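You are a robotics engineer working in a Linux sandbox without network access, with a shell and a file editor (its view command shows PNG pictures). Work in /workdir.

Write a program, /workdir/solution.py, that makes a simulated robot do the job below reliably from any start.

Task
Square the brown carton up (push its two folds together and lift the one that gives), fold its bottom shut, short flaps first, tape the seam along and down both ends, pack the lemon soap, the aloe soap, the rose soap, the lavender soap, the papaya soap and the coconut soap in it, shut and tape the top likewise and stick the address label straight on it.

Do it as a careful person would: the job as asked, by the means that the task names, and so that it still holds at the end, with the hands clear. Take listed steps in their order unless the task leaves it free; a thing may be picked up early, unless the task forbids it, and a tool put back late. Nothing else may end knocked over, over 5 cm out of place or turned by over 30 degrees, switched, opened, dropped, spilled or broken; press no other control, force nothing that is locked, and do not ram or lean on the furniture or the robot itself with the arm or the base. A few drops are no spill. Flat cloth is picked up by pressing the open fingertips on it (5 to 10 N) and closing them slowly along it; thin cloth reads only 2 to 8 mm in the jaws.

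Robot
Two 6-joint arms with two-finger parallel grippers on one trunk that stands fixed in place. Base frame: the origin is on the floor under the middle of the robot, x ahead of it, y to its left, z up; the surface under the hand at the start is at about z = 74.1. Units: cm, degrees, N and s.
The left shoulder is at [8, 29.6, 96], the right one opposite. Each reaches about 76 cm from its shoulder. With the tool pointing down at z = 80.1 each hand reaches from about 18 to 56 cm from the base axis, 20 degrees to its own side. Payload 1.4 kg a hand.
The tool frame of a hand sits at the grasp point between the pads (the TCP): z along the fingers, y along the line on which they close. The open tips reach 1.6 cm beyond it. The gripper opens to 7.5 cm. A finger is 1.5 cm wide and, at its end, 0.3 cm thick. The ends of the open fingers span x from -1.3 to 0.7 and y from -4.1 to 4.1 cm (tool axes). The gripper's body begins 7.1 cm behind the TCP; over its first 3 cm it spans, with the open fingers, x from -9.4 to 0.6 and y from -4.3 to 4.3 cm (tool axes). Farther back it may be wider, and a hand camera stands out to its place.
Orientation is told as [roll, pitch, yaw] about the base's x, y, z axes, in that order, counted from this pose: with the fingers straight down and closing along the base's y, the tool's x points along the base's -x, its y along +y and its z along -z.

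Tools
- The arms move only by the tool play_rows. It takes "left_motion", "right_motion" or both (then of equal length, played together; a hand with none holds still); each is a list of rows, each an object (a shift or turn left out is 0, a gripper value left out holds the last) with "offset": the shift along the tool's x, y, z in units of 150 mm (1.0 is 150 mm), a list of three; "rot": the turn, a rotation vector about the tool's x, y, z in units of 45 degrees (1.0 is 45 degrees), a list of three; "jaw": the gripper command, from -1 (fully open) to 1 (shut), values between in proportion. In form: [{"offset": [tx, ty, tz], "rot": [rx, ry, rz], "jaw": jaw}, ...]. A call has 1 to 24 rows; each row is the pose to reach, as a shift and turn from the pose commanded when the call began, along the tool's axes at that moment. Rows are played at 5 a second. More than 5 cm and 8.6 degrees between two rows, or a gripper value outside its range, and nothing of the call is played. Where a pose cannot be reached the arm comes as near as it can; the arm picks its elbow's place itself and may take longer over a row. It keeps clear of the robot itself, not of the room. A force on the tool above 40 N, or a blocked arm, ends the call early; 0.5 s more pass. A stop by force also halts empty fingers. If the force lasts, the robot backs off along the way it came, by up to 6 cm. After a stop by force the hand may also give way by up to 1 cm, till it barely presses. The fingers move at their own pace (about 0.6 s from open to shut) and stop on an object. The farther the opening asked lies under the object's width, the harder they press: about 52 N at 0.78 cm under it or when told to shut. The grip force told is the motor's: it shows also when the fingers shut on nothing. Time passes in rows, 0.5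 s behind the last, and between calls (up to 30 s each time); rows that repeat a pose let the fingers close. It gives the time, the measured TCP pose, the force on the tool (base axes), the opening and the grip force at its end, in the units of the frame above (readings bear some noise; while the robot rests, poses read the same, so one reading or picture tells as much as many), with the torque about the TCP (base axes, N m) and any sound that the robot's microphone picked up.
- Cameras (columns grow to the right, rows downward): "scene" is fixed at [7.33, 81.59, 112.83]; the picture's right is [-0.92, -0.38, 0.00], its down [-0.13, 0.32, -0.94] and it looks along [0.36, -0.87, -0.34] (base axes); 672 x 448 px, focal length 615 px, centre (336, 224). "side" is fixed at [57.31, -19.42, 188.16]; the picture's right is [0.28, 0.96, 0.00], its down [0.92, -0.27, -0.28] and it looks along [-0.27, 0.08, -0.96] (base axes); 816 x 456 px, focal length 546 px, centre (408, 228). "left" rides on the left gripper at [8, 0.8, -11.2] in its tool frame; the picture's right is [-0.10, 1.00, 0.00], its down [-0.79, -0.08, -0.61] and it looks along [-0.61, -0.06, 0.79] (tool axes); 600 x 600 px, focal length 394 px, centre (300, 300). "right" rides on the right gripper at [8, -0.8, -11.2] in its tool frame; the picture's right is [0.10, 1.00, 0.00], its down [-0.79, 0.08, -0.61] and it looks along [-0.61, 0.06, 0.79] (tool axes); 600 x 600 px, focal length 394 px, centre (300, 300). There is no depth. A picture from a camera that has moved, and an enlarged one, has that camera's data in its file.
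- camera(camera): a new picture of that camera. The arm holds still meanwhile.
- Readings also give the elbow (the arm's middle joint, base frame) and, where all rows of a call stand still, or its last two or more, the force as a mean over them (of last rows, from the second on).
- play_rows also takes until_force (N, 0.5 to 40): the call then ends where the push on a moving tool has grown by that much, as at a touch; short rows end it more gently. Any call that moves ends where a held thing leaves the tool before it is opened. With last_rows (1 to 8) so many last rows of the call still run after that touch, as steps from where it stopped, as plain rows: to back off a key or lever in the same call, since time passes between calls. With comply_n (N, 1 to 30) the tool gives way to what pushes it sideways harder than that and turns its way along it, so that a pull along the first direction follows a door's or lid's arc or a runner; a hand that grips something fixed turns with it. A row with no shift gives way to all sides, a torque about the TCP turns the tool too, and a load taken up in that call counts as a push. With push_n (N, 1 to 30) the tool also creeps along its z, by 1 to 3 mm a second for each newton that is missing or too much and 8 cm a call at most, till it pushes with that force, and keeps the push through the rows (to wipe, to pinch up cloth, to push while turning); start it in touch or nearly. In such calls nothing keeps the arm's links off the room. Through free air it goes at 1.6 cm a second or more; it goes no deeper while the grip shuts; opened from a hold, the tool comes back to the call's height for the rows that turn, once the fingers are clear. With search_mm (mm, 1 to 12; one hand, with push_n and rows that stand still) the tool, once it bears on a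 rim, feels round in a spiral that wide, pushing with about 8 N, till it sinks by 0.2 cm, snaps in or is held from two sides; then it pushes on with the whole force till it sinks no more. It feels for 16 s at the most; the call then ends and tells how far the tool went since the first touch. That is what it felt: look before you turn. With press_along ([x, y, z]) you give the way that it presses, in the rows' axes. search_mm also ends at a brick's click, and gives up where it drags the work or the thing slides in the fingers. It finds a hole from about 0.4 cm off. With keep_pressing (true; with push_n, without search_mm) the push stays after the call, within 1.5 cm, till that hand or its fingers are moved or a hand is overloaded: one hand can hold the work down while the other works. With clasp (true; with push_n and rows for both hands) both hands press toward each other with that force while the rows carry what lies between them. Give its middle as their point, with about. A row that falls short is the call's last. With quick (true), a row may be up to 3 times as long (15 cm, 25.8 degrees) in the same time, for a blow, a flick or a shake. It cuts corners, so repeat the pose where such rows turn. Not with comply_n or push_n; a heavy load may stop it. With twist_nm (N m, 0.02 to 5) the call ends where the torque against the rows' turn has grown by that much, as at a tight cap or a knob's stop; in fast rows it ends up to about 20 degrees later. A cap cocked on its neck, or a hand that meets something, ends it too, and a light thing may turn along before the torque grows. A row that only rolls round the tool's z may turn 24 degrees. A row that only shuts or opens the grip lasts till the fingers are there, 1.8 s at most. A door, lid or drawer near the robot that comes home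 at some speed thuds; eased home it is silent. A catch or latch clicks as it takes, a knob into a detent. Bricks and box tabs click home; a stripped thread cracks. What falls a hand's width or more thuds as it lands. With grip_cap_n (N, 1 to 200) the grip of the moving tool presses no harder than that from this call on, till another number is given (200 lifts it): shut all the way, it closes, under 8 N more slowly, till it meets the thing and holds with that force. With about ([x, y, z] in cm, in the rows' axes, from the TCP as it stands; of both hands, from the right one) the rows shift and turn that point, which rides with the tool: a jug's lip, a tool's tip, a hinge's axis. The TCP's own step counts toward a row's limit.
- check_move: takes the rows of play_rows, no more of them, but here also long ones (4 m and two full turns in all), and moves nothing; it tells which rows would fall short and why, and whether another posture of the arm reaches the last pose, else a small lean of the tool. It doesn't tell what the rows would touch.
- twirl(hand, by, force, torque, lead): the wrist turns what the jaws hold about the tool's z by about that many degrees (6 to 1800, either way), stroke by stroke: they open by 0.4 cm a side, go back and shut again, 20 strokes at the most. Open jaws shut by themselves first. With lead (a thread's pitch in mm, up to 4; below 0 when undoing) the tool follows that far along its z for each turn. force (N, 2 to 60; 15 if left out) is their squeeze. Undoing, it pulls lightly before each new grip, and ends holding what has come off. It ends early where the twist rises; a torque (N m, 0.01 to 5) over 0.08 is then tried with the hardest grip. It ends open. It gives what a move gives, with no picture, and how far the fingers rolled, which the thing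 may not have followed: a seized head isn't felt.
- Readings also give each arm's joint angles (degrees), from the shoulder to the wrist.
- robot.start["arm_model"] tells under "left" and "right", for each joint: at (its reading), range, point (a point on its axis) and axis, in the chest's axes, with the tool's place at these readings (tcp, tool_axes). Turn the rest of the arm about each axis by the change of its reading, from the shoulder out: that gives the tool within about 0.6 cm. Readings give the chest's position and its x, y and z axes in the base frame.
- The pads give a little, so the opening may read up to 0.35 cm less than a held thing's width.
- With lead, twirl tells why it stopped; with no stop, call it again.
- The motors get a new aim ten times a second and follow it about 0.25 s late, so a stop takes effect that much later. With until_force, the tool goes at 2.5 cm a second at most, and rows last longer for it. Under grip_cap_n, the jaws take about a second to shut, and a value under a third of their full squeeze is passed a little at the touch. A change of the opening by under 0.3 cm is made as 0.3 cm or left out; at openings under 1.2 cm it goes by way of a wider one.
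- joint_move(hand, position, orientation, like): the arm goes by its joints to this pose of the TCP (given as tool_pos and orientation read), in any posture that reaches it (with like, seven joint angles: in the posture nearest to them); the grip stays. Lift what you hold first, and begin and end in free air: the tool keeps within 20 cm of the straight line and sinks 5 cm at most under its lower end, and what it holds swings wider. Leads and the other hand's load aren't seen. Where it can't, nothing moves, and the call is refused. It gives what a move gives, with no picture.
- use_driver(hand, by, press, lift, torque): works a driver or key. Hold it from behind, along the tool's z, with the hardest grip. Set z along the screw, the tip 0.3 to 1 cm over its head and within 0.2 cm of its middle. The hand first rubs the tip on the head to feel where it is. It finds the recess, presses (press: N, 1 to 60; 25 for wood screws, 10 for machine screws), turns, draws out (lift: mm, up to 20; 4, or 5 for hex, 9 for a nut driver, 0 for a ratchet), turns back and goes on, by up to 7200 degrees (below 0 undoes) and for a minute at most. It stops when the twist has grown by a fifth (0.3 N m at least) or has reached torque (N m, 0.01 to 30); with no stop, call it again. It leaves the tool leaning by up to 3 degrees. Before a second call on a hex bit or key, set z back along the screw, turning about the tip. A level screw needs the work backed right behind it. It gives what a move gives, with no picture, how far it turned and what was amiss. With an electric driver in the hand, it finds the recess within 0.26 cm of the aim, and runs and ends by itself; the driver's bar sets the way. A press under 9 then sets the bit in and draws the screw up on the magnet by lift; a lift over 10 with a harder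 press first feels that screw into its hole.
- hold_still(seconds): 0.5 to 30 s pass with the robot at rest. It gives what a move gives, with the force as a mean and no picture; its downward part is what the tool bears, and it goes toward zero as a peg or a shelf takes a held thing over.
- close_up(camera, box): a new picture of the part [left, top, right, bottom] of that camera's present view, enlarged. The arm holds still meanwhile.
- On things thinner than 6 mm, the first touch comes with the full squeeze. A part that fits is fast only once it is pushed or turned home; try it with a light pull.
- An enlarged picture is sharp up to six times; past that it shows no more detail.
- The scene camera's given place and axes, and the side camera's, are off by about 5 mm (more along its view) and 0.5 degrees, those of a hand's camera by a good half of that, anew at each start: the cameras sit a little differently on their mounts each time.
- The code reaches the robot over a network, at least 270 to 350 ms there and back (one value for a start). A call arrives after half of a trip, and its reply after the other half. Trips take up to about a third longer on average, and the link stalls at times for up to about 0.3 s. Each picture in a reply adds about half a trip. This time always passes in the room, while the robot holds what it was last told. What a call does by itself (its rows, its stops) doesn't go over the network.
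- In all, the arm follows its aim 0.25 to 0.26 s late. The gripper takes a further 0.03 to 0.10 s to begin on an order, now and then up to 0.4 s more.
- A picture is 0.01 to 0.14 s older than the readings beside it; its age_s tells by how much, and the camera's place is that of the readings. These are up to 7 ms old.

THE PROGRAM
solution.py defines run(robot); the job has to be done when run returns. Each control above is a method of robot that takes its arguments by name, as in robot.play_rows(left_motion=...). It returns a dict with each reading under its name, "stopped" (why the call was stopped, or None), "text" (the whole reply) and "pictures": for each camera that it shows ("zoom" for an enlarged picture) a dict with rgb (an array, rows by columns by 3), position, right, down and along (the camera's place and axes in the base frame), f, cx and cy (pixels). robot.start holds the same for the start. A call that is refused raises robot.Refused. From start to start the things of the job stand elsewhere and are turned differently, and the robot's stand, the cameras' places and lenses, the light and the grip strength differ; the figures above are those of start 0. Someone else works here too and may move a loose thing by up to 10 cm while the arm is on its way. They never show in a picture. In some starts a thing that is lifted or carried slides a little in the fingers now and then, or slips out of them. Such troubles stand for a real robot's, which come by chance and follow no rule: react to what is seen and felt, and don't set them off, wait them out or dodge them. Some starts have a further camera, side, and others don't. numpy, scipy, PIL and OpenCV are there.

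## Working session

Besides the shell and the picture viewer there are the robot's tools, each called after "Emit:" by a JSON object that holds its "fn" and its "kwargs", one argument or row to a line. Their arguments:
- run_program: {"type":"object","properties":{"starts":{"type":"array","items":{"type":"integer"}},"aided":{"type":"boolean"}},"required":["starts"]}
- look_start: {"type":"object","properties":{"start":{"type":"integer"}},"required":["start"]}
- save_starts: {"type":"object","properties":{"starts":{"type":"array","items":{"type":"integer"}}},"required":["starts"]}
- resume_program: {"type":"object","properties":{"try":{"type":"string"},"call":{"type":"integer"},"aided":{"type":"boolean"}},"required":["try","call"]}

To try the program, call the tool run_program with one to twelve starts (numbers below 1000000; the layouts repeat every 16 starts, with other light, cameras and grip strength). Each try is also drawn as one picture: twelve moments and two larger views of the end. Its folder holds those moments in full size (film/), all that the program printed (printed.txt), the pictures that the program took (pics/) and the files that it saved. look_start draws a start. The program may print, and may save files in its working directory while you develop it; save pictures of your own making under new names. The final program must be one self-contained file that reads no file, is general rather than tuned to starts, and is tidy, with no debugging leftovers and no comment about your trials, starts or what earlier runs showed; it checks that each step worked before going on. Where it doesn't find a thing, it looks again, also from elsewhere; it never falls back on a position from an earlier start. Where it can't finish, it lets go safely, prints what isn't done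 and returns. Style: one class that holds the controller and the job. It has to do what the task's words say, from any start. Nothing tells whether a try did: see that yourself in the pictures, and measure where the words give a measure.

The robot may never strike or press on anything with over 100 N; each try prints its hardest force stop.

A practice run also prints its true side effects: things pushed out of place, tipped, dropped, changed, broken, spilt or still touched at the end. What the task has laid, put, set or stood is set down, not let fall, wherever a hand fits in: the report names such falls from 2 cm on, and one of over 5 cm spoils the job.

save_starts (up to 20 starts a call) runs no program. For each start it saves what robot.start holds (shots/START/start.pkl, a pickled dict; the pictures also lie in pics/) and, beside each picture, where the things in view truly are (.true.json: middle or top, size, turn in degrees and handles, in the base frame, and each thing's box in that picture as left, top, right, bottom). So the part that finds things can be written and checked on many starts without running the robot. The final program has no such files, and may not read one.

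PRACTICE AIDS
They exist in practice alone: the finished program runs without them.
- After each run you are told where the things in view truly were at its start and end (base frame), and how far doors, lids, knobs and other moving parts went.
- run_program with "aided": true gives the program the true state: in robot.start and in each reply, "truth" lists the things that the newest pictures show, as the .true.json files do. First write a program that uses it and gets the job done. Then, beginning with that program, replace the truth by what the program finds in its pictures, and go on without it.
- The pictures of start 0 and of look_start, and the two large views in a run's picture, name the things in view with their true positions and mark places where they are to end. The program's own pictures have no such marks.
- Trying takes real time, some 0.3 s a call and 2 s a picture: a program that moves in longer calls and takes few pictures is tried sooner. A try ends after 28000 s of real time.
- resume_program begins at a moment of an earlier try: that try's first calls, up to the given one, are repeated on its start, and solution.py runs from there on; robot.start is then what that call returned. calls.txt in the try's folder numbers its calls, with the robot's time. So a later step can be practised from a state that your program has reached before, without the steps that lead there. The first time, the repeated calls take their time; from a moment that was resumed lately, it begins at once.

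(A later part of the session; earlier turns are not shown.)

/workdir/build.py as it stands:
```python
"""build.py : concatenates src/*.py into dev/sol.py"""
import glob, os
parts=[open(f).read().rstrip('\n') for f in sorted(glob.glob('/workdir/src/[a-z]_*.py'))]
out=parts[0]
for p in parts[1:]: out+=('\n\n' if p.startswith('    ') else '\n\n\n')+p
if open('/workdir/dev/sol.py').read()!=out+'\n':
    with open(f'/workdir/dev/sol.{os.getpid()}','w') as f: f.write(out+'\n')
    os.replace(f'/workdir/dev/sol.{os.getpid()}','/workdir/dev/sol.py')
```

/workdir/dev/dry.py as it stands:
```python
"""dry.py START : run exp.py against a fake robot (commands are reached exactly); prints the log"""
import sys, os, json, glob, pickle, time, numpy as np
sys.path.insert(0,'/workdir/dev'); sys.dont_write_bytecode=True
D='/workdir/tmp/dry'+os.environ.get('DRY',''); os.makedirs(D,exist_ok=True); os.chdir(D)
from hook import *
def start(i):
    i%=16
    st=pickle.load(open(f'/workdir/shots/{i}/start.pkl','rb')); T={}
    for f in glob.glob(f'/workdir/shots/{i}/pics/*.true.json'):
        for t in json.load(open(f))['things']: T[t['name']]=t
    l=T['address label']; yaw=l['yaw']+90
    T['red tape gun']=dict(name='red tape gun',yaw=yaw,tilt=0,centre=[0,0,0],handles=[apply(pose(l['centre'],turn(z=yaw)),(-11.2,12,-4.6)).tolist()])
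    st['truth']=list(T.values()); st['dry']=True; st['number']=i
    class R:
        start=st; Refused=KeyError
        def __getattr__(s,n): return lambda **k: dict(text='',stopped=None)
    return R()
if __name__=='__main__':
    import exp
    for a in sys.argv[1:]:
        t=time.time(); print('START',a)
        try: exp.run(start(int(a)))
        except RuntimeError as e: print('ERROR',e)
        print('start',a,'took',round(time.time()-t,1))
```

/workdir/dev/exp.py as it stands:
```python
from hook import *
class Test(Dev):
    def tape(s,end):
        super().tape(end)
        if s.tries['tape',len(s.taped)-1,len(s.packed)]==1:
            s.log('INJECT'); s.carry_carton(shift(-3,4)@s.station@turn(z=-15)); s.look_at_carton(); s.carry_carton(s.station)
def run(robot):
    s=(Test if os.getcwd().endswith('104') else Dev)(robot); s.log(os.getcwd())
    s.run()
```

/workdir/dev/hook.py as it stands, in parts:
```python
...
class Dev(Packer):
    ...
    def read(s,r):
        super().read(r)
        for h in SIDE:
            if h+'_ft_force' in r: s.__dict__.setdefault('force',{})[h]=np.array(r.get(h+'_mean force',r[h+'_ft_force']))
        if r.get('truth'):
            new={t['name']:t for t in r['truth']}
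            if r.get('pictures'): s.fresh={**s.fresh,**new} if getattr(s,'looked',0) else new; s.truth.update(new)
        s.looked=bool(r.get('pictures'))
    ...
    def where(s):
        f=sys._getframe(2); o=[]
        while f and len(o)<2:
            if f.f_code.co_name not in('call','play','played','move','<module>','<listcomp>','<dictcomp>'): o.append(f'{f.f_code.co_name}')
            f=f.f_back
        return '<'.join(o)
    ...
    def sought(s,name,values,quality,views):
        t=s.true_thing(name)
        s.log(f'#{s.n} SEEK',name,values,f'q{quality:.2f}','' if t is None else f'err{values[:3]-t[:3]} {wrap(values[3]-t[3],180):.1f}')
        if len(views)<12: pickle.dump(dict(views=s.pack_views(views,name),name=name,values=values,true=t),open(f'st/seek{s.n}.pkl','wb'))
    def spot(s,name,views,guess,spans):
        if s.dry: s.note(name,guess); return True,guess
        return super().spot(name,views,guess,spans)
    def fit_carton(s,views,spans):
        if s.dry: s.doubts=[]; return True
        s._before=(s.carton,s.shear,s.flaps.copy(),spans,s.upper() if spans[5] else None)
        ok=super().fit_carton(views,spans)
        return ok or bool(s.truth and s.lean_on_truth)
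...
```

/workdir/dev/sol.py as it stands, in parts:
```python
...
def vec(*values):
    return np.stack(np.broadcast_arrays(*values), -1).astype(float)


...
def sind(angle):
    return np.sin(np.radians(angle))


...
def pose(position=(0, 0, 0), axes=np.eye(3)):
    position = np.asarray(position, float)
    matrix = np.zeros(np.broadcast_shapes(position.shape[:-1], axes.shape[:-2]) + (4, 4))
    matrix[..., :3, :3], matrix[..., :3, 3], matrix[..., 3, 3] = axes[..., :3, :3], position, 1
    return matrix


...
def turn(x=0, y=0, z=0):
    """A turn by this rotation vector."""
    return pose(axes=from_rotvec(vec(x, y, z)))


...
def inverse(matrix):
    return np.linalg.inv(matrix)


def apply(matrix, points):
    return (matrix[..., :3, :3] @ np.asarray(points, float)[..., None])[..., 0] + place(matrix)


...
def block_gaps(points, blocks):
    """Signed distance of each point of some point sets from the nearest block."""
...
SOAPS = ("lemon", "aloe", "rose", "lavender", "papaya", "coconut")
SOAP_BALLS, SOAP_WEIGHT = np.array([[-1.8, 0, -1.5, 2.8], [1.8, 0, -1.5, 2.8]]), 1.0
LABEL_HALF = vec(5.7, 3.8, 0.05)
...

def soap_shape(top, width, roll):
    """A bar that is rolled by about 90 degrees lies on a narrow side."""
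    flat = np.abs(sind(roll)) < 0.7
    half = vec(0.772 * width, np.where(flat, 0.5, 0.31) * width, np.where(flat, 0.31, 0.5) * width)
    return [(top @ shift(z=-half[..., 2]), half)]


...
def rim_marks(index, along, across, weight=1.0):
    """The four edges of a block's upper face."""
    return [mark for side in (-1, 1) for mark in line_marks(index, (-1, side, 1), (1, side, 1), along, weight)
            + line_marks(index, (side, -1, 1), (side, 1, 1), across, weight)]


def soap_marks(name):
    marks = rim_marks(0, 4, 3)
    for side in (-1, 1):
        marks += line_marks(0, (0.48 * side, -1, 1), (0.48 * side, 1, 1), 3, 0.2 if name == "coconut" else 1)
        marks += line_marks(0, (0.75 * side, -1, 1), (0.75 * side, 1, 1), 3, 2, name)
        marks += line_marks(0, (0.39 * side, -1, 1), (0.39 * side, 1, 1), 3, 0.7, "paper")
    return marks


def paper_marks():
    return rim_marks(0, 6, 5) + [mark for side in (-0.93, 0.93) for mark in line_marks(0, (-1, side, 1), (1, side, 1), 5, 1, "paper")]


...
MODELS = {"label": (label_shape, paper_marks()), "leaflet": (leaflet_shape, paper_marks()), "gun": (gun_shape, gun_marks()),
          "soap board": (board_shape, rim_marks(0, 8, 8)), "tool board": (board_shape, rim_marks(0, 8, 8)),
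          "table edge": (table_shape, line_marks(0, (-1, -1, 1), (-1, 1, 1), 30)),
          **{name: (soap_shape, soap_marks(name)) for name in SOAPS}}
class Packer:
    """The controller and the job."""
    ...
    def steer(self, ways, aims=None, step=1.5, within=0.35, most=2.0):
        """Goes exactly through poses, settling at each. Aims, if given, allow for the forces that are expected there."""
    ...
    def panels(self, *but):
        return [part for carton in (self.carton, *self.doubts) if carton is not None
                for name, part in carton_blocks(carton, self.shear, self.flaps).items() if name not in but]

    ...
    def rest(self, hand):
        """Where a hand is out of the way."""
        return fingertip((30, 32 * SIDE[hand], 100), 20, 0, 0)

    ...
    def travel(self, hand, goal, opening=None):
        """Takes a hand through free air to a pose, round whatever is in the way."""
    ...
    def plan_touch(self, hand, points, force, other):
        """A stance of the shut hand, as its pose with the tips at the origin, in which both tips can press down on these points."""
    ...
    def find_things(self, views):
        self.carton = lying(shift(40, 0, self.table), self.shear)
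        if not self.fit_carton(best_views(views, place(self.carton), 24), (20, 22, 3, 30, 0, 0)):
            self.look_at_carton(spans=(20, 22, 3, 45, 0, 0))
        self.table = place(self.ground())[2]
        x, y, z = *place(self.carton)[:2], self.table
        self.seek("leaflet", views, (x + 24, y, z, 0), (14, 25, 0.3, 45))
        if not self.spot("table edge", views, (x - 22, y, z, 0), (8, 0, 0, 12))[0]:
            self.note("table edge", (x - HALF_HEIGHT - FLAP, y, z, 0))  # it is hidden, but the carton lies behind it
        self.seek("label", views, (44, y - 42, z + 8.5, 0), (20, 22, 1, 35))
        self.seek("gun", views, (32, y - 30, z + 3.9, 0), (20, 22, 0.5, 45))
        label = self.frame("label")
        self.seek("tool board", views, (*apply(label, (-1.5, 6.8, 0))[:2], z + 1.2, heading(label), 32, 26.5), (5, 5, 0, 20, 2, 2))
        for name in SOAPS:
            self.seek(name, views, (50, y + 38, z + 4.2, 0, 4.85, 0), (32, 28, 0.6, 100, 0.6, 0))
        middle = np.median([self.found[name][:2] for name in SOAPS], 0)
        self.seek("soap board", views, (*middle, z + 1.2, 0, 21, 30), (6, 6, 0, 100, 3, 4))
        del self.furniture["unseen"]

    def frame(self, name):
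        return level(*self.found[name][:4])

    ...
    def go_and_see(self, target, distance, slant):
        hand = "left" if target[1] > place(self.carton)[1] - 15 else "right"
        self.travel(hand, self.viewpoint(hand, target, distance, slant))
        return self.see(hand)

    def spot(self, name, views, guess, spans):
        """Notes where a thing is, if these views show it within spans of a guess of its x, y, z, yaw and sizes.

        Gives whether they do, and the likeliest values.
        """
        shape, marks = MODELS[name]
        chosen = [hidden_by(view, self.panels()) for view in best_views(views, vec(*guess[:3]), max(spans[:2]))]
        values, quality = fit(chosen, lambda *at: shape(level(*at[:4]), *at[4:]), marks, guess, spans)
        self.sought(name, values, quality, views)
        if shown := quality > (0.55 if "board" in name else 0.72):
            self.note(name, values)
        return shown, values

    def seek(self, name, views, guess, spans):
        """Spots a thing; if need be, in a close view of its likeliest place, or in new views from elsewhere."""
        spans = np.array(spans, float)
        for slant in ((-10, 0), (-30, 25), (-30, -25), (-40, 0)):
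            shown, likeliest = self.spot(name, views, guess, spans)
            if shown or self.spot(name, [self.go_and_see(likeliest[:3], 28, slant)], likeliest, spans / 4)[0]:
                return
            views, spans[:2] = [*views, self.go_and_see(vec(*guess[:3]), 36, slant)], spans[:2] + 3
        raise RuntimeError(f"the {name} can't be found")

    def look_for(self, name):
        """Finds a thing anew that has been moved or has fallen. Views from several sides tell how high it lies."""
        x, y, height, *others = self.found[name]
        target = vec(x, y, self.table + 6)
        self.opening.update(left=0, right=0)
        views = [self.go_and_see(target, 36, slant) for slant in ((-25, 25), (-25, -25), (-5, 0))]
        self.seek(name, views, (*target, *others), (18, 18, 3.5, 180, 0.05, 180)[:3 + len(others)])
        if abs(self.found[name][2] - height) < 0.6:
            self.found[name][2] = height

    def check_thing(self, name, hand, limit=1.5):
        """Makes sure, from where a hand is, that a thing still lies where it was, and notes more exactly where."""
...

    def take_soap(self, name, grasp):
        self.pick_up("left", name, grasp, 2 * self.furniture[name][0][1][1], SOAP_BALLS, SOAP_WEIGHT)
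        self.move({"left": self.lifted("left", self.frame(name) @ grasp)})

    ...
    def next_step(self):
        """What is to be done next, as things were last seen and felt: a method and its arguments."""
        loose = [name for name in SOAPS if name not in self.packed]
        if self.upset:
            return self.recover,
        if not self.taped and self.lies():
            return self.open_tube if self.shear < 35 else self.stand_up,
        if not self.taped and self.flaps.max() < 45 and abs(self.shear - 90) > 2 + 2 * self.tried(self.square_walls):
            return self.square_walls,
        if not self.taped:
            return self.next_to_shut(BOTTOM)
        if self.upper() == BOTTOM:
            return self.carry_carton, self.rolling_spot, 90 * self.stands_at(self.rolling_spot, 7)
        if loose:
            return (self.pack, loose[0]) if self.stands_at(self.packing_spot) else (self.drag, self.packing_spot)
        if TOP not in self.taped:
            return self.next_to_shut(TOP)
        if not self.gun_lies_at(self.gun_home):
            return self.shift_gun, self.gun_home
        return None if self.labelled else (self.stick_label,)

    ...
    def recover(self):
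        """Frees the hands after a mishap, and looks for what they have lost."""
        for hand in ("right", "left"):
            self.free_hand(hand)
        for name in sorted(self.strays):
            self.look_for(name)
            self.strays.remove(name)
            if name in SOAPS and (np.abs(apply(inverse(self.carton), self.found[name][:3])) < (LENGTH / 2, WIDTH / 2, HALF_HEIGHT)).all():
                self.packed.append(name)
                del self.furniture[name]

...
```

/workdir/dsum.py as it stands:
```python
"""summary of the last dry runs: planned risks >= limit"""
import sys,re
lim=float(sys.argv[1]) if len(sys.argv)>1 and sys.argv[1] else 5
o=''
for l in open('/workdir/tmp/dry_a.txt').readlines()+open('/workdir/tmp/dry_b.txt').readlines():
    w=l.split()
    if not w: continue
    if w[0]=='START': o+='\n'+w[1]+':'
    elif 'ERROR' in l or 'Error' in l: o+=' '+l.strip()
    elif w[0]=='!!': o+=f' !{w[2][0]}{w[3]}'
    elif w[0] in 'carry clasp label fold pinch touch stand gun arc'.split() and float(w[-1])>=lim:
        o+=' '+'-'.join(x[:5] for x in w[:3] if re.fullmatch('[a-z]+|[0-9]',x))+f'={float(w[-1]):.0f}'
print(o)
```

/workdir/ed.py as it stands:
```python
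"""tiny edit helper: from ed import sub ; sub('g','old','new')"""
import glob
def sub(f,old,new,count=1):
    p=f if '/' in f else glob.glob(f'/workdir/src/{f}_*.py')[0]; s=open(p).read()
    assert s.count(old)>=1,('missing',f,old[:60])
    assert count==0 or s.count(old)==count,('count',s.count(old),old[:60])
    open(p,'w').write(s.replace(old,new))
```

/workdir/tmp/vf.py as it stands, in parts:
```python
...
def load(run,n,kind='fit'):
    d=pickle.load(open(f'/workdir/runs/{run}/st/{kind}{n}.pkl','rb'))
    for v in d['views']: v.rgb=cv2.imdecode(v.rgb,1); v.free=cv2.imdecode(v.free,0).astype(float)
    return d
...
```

View /workdir/tmp/m.png

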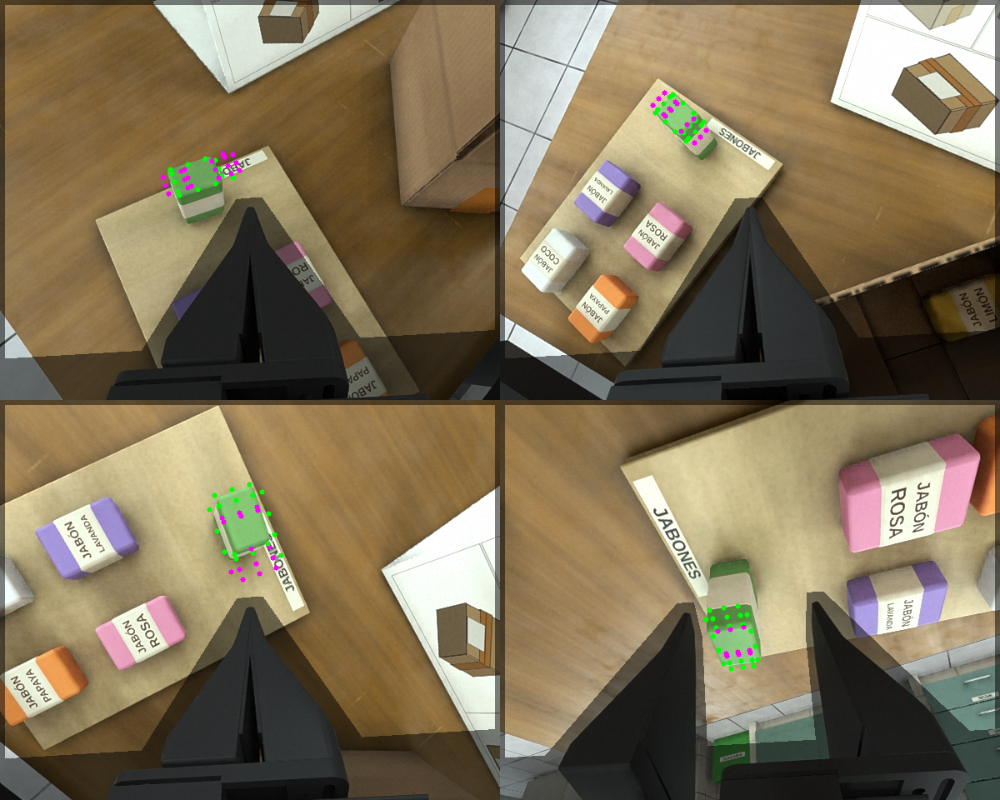

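```bash
cd /workdir && cat > tmp/e1.py <<'EOF'
import sys,re,glob; sys.path.insert(0,'/workdir')
from ed import sub
sub('c','''def soap_shape(top, width, roll):
    """A bar that is rolled by about 90 degrees lies on a narrow side."""
    flat = np.abs(sind(roll)) < 0.7
    half = vec(0.772 * width, np.where(flat, 0.5, 0.31) * width, np.where(flat, 0.31, 0.5) * width)
''','''def soap_shape(top, width, stance):
    half = vec(width) * SOAP_HALVES[np.rint(stance).astype(int)]
''')
sub('c','''SOAP_BALLS, SOAP_WEIGHT =''','''FLAT, ON_SIDE, ON_END = range(3)
SOAP_HALVES = np.array([(0.772, 0.5, 0.31), (0.772, 0.31, 0.5), (0.31, 0.5, 0.772)])  # in widths, by stance
SOAP_BALLS, SOAP_WEIGHT =''')
sub('d','''(0.75 * side, 1, 1), 3, 2, name)''','''(0.75 * side, 1, 1), 3, 3, name)''')
sub('d','''def paper_marks():''','''def standing_soap_marks(name):
    marks = rim_marks(0, 3, 4) + [(0, vec(x, y, 1), name, 3) for x in (-0.6, 0.6) for y in (-0.7, 0, 0.7)]
    for x, y in ((-1, -0.5), (-1, 0.5), (1, -0.5), (1, 0.5), (0, -1), (0, 1)):
        marks += [(0, vec(x, y, z), name if abs(z) > 0.5 else "paper", 0.7) for z in (-0.75, -0.3, 0.3, 0.75)]
    return marks


def paper_marks():''')
sub('f','''    def spot(self, name, views, guess, spans):
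        """Notes where a thing is, if these views show it within spans of a guess of its x, y, z, yaw and sizes.

        Gives whether they do, and the likeliest values.
        """
        shape, marks = MODELS[name]
''','''    def match(self, name, views, guess, spans):
        """A thing's likeliest x, y, z, yaw and sizes within spans of a guess, and how far these views bear them out."""
        shape, marks = MODELS[name]
        if name in SOAPS and guess[5] == ON_END:
            marks = standing_soap_marks(name)
''')
sub('f','''        self.sought(name, values, quality, views)
''','''        self.sought(name, values, quality, views)
        return values, quality

    def spot(self, name, values, quality):
        """Notes where a thing is, if the match is good enough."""
''')
sub('f','''        return shown, values
''','''        return shown
''')
sub('f','''self.spot("table edge", views, (x - 22, y, z, 0), (8, 0, 0, 12))[0]:''','''self.spot("table edge", *self.match("table edge", views, (x - 22, y, z, 0), (8, 0, 0, 12))):''')
sub('f','''            shown, likeliest = self.spot(name, views, guess, spans)
            if shown or self.spot(name, [self.go_and_see(likeliest[:3], 28, slant)], likeliest, spans / 4)[0]:
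                return
''','''            likeliest, quality = self.match(name, views, guess, spans)
            if (self.spot(name, likeliest, quality)
                    or self.spot(name, *self.match(name, [self.go_and_see(likeliest[:3], 28, slant)], likeliest, spans / 4))):
                return
''')
sub('f','''z + 4.2, 0, 4.85, 0)''','''z + 4.2, 0, 4.85, FLAT)''')
sub('f','''        x, y, height, *others = self.found[name]
        target = vec(x, y, self.table + 6)
''','''        x, y, height, *others = guess = self.found[name]
        spans = (18, 18, 3, 180, 0.05, 0)[:len(guess)]
''')
sub('f','''self.go_and_see(target, 36, slant) for''','''self.go_and_see(vec(x, y, self.table + 5), 36, slant) for''')
sub('f','''        self.seek(name, views, (*target, *others), (18, 18, 3.5, 180, 0.05, 180)[:3 + len(others)])
''','''        if name in SOAPS:
            guesses = [(x, y, self.table + 2 + 2 * others[1] * half[2], *others[:2], stance) for stance, half in enumerate(SOAP_HALVES)]
            guess = max(guesses, key=lambda values: self.match(name, views, values, spans)[1])
        self.seek(name, views, guess, spans)
''')
sub('k','''    def take_soap(self''','''    def lay_flat(self, name):
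        """Tips a soap that has come to stand on its end over, toward the side with more room."""
        def room(top):
            spot = apply(top, [(6, 0, -5)])
            return min(*block_gaps(spot, self.room(name, "soap board") + self.panels()), apply(inverse(self.frame("table edge")), spot)[0, 0])

        points = apply(max(self.frame(name) @ turn(z=vec(0, 180)), key=room), vec(vec(-4.5, -4.5, 2, 2), 0, vec(4, -1.3, -1.3, 4)))
        tools = pose(points) @ self.plan_touch("left", points, -Z, self.rest("right"))
        self.travel("right", self.rest("right"))
        self.travel("left", tools[0])
        self.strays.add(name)
        self.steer({"left": tools}, step=0.7)
        self.look_for(name)

    def take_soap(self''')
sub('m','''            self.look_for(name)
            self.strays.remove(name)
''','''            self.look_for(name)
''')
sub('f','''            self.found[name][2] = height
''','''            self.found[name][2] = height
        self.strays.remove(name)
''')
sub('m','''        if loose:
''','''        if loose and self.found[loose[0]][5] == ON_END:
            return self.lay_flat, loose[0]
        if loose:
''')
t=open('/workdir/dev/hook.py').read()
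a=t.index("    def spot(s"); b=t.index("    def fit_carton(s")
t=t[:a]+"""    def match(s,name,views,guess,spans):
        return (guess,1) if s.dry else super().match(name,views,guess,spans)
"""+t[b:]
open('/workdir/dev/hook.py','w').write(t)
EOF
python3 tmp/e1.py; cat > tmp/s9.py <<'EOF'
"""stance matching on stored look_for views"""
import sys,glob; sys.path[:0]=['/workdir/tmp','/workdir/dev']
import os; os.chdir('/workdir/tmp')
from hook import *
from dry import start
def unpack(vs): return [SimpleNamespace(**{**v.__dict__,'rgb':cv2.imdecode(v.rgb,1),'free':(lambda f:np.where(f>=255,999,f))(cv2.imdecode(v.free,0).astype('f'))}) for v in vs]
s=Dev(start(0)); s.sought=lambda *a:0; seen=Counter()
for f in sorted(glob.glob('/workdir/runs/08[79]*/st/seek*.pkl')+glob.glob('/workdir/runs/09*/st/seek*.pkl')):
    if not 1.0e6<os.path.getsize(f)<2.6e6: continue
    d=pickle.load(open(f,'rb')); run=f.split('/')[3]
    if len(d['views'])!=3 or d['name'] not in SOAPS: continue
    seen[run,d['name']]+=1
    if seen[run,d['name']]>(4 if '116' in run else 1): continue
    V=unpack(d['views']); v=d['values']; n=int(re.findall(r'seek(\d+)',f)[0])
    st=pickle.load(open(f'/workdir/runs/{run}/st/{n}.pkl','rb')); s.__dict__.update({k:st[k] for k in('carton','shear','flaps','table')})
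    w=v[4]; o=[Packer.match(s,d['name'],V,(v[0]+3,v[1]-4,s.table+2+2*w*h[2],0,w,k),(18,18,3,180,.05,0)) for k,h in enumerate(SOAP_HALVES)]
    b=max(o,key=lambda p:p[1]); print(run,n,d['name'],[round(q,2) for _,q in o],b[0],'h',round(b[0][2]-s.table,1),flush=True)
EOF
time python3 tmp/s9.py
```

```text
087_start82 496 lemon [0.76, 0.99, 0.56] [54.2 43.3 80.8 54.6  4.7  1. ] h 5.8
087_start83 587 lavender [0.99, 0.91, 0.54] [50.6 47.3 78.7  3.1  4.7  0. ] h 4.1
087_start84 559 rose [0.98, 0.9, 0.53] [ 34.4  31.6  79.1 -13.3   4.5   0. ] h 4.0
087_start84 653 papaya [0.89, 0.82, 0.67] [ 40.   20.2  78.2 -26.6   4.2   0. ] h 3.1
087_start95 482 lemon [0.78, 0.68, 0.41] [38.4 30.7 78.8 69.6  4.8  0. ] h 3.8
089_start82 599 lavender [0.97, 0.91, 0.48] [50.6 37.2 78.7 61.8  4.8  0. ] h 3.9
089_start83 654 papaya [0.96, 0.8, 0.42] [ 49.7  21.2  77.7 128.    4.7   0. ] h 3.0
089_start95 518 aloe [0.89, 0.8, 0.45] [44.7 27.  78.4 61.   4.9  0. ] h 3.5
089_start95 578 rose [0.91, 0.82, 0.47] [40.6 39.7 78.5 61.1  4.8  0. ] h 3.6
090_start101 530 lemon [0.98, 0.9, 0.64] [ 57.3  28.   78.9 -89.8   4.4   0. ] h 4.0
090_start97 605 lavender [0.96, 0.88, 0.46] [ 53.1  29.2  78.4 -10.9   4.8   0. ] h 3.4
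090_start98 509 lemon [0.99, 0.91, 0.52] [52.3 43.5 79.  63.3  4.7  0. ] h 4.1
090_start99 685 coconut [0.87, 0.81, 0.47] [  47.1   38.2   78.7 -172.1    4.9    0. ] h 4.0
092_start107 539 aloe [0.96, 0.89, 0.49] [52.3 13.5 78.8 98.1  4.4  0. ] h 3.7
093_start104 662 lavender [1.0, 0.91, 0.48] [65.4 32.8 77.1 11.3  5.   0. ] h 3.8
093_start110 591 lavender [0.97, 0.87, 0.44] [ 54.5  38.4  78.3 147.1   5.2   0. ] h 3.5
093_start112 561 rose [0.93, 0.86, 0.43] [  40.7   29.5   77.6 -100.4    4.4    0. ] h 3.6
093_start116 1007 aloe [0.5, 0.56, 0.92] [ 48.4  32.4  82.8 -23.6   4.4   2. ] h 7.6
093_start116 1036 aloe [0.52, 0.55, 0.92] [ 48.3  32.2  83.  -22.6   4.5   2. ] h 7.8
093_start116 1067 aloe [0.5, 0.54, 0.93] [ 48.4  32.4  82.9 -20.9   4.5   2. ] h 7.6
093_start116 1096 aloe [0.5, 0.56, 0.92] [ 48.3  32.2  83.  -20.5   4.5   2. ] h 7.8
093_start117 684 coconut [0.99, 0.89, 0.82] [ 48.   11.7  78.3 -85.7   4.6   0. ] h 3.6
real	0m38.056s
user	0m37.130s
sys	0m1.393s
```

```bash
cd /workdir && ls && cat dev/exp.py && cat dev/exp_full.py && wc -l src/*.py && cat dryall.sh
```

```text
brief.sh
build.py
dev
dryall.sh
dsum.py
dsum.sh
ed.py
fin.sh
final.py
last.sh
lg.sh
mk.py
mont.py
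pics
runs
shots
solution.py
src
start0
tmp
tr.sh
from hook import *
class Test(Dev):
    def tape(s,end):
        super().tape(end)
        if s.tries['tape',len(s.taped)-1,len(s.packed)]==1:
            s.log('INJECT'); s.carry_carton(shift(-3,4)@s.station@turn(z=-15)); s.look_at_carton(); s.carry_carton(s.station)
def run(robot):
    s=(Test if os.getcwd().endswith('104') else Dev)(robot); s.log(os.getcwd())
    s.run()
from hook import *
def run(robot):
    s=Dev(robot)
    if s.dry: s.begin(); s.plan_gun(); s.work()
    else: s.run()
   145 src/a_geometry.py
   128 src/b_arm.py
   130 src/c_things.py
   308 src/d_sight.py
   273 src/e_control.py
   207 src/f_look.py
   196 src/g_square.py
   152 src/h_flaps.py
   150 src/i_tape.py
    53 src/j_turn.py
   112 src/k_soaps.py
    87 src/l_label.py
   119 src/m_job.py
  2060 total
#!/bin/bash
# dryall.sh PATTERN : dry run of all layouts; matching log lines joined per layout
export OMP_NUM_THREADS=1; cd /workdir; python3 build.py
DRY=a python3 dev/dry.py ${A:-0 1 2 3 4 5 6 7} > tmp/dry_a.txt 2>&1 &
DRY=b python3 dev/dry.py ${B:-8 9 10 11 12 13 14 15} > tmp/dry_b.txt 2>&1; wait
python3 dsum.py "$1"
```

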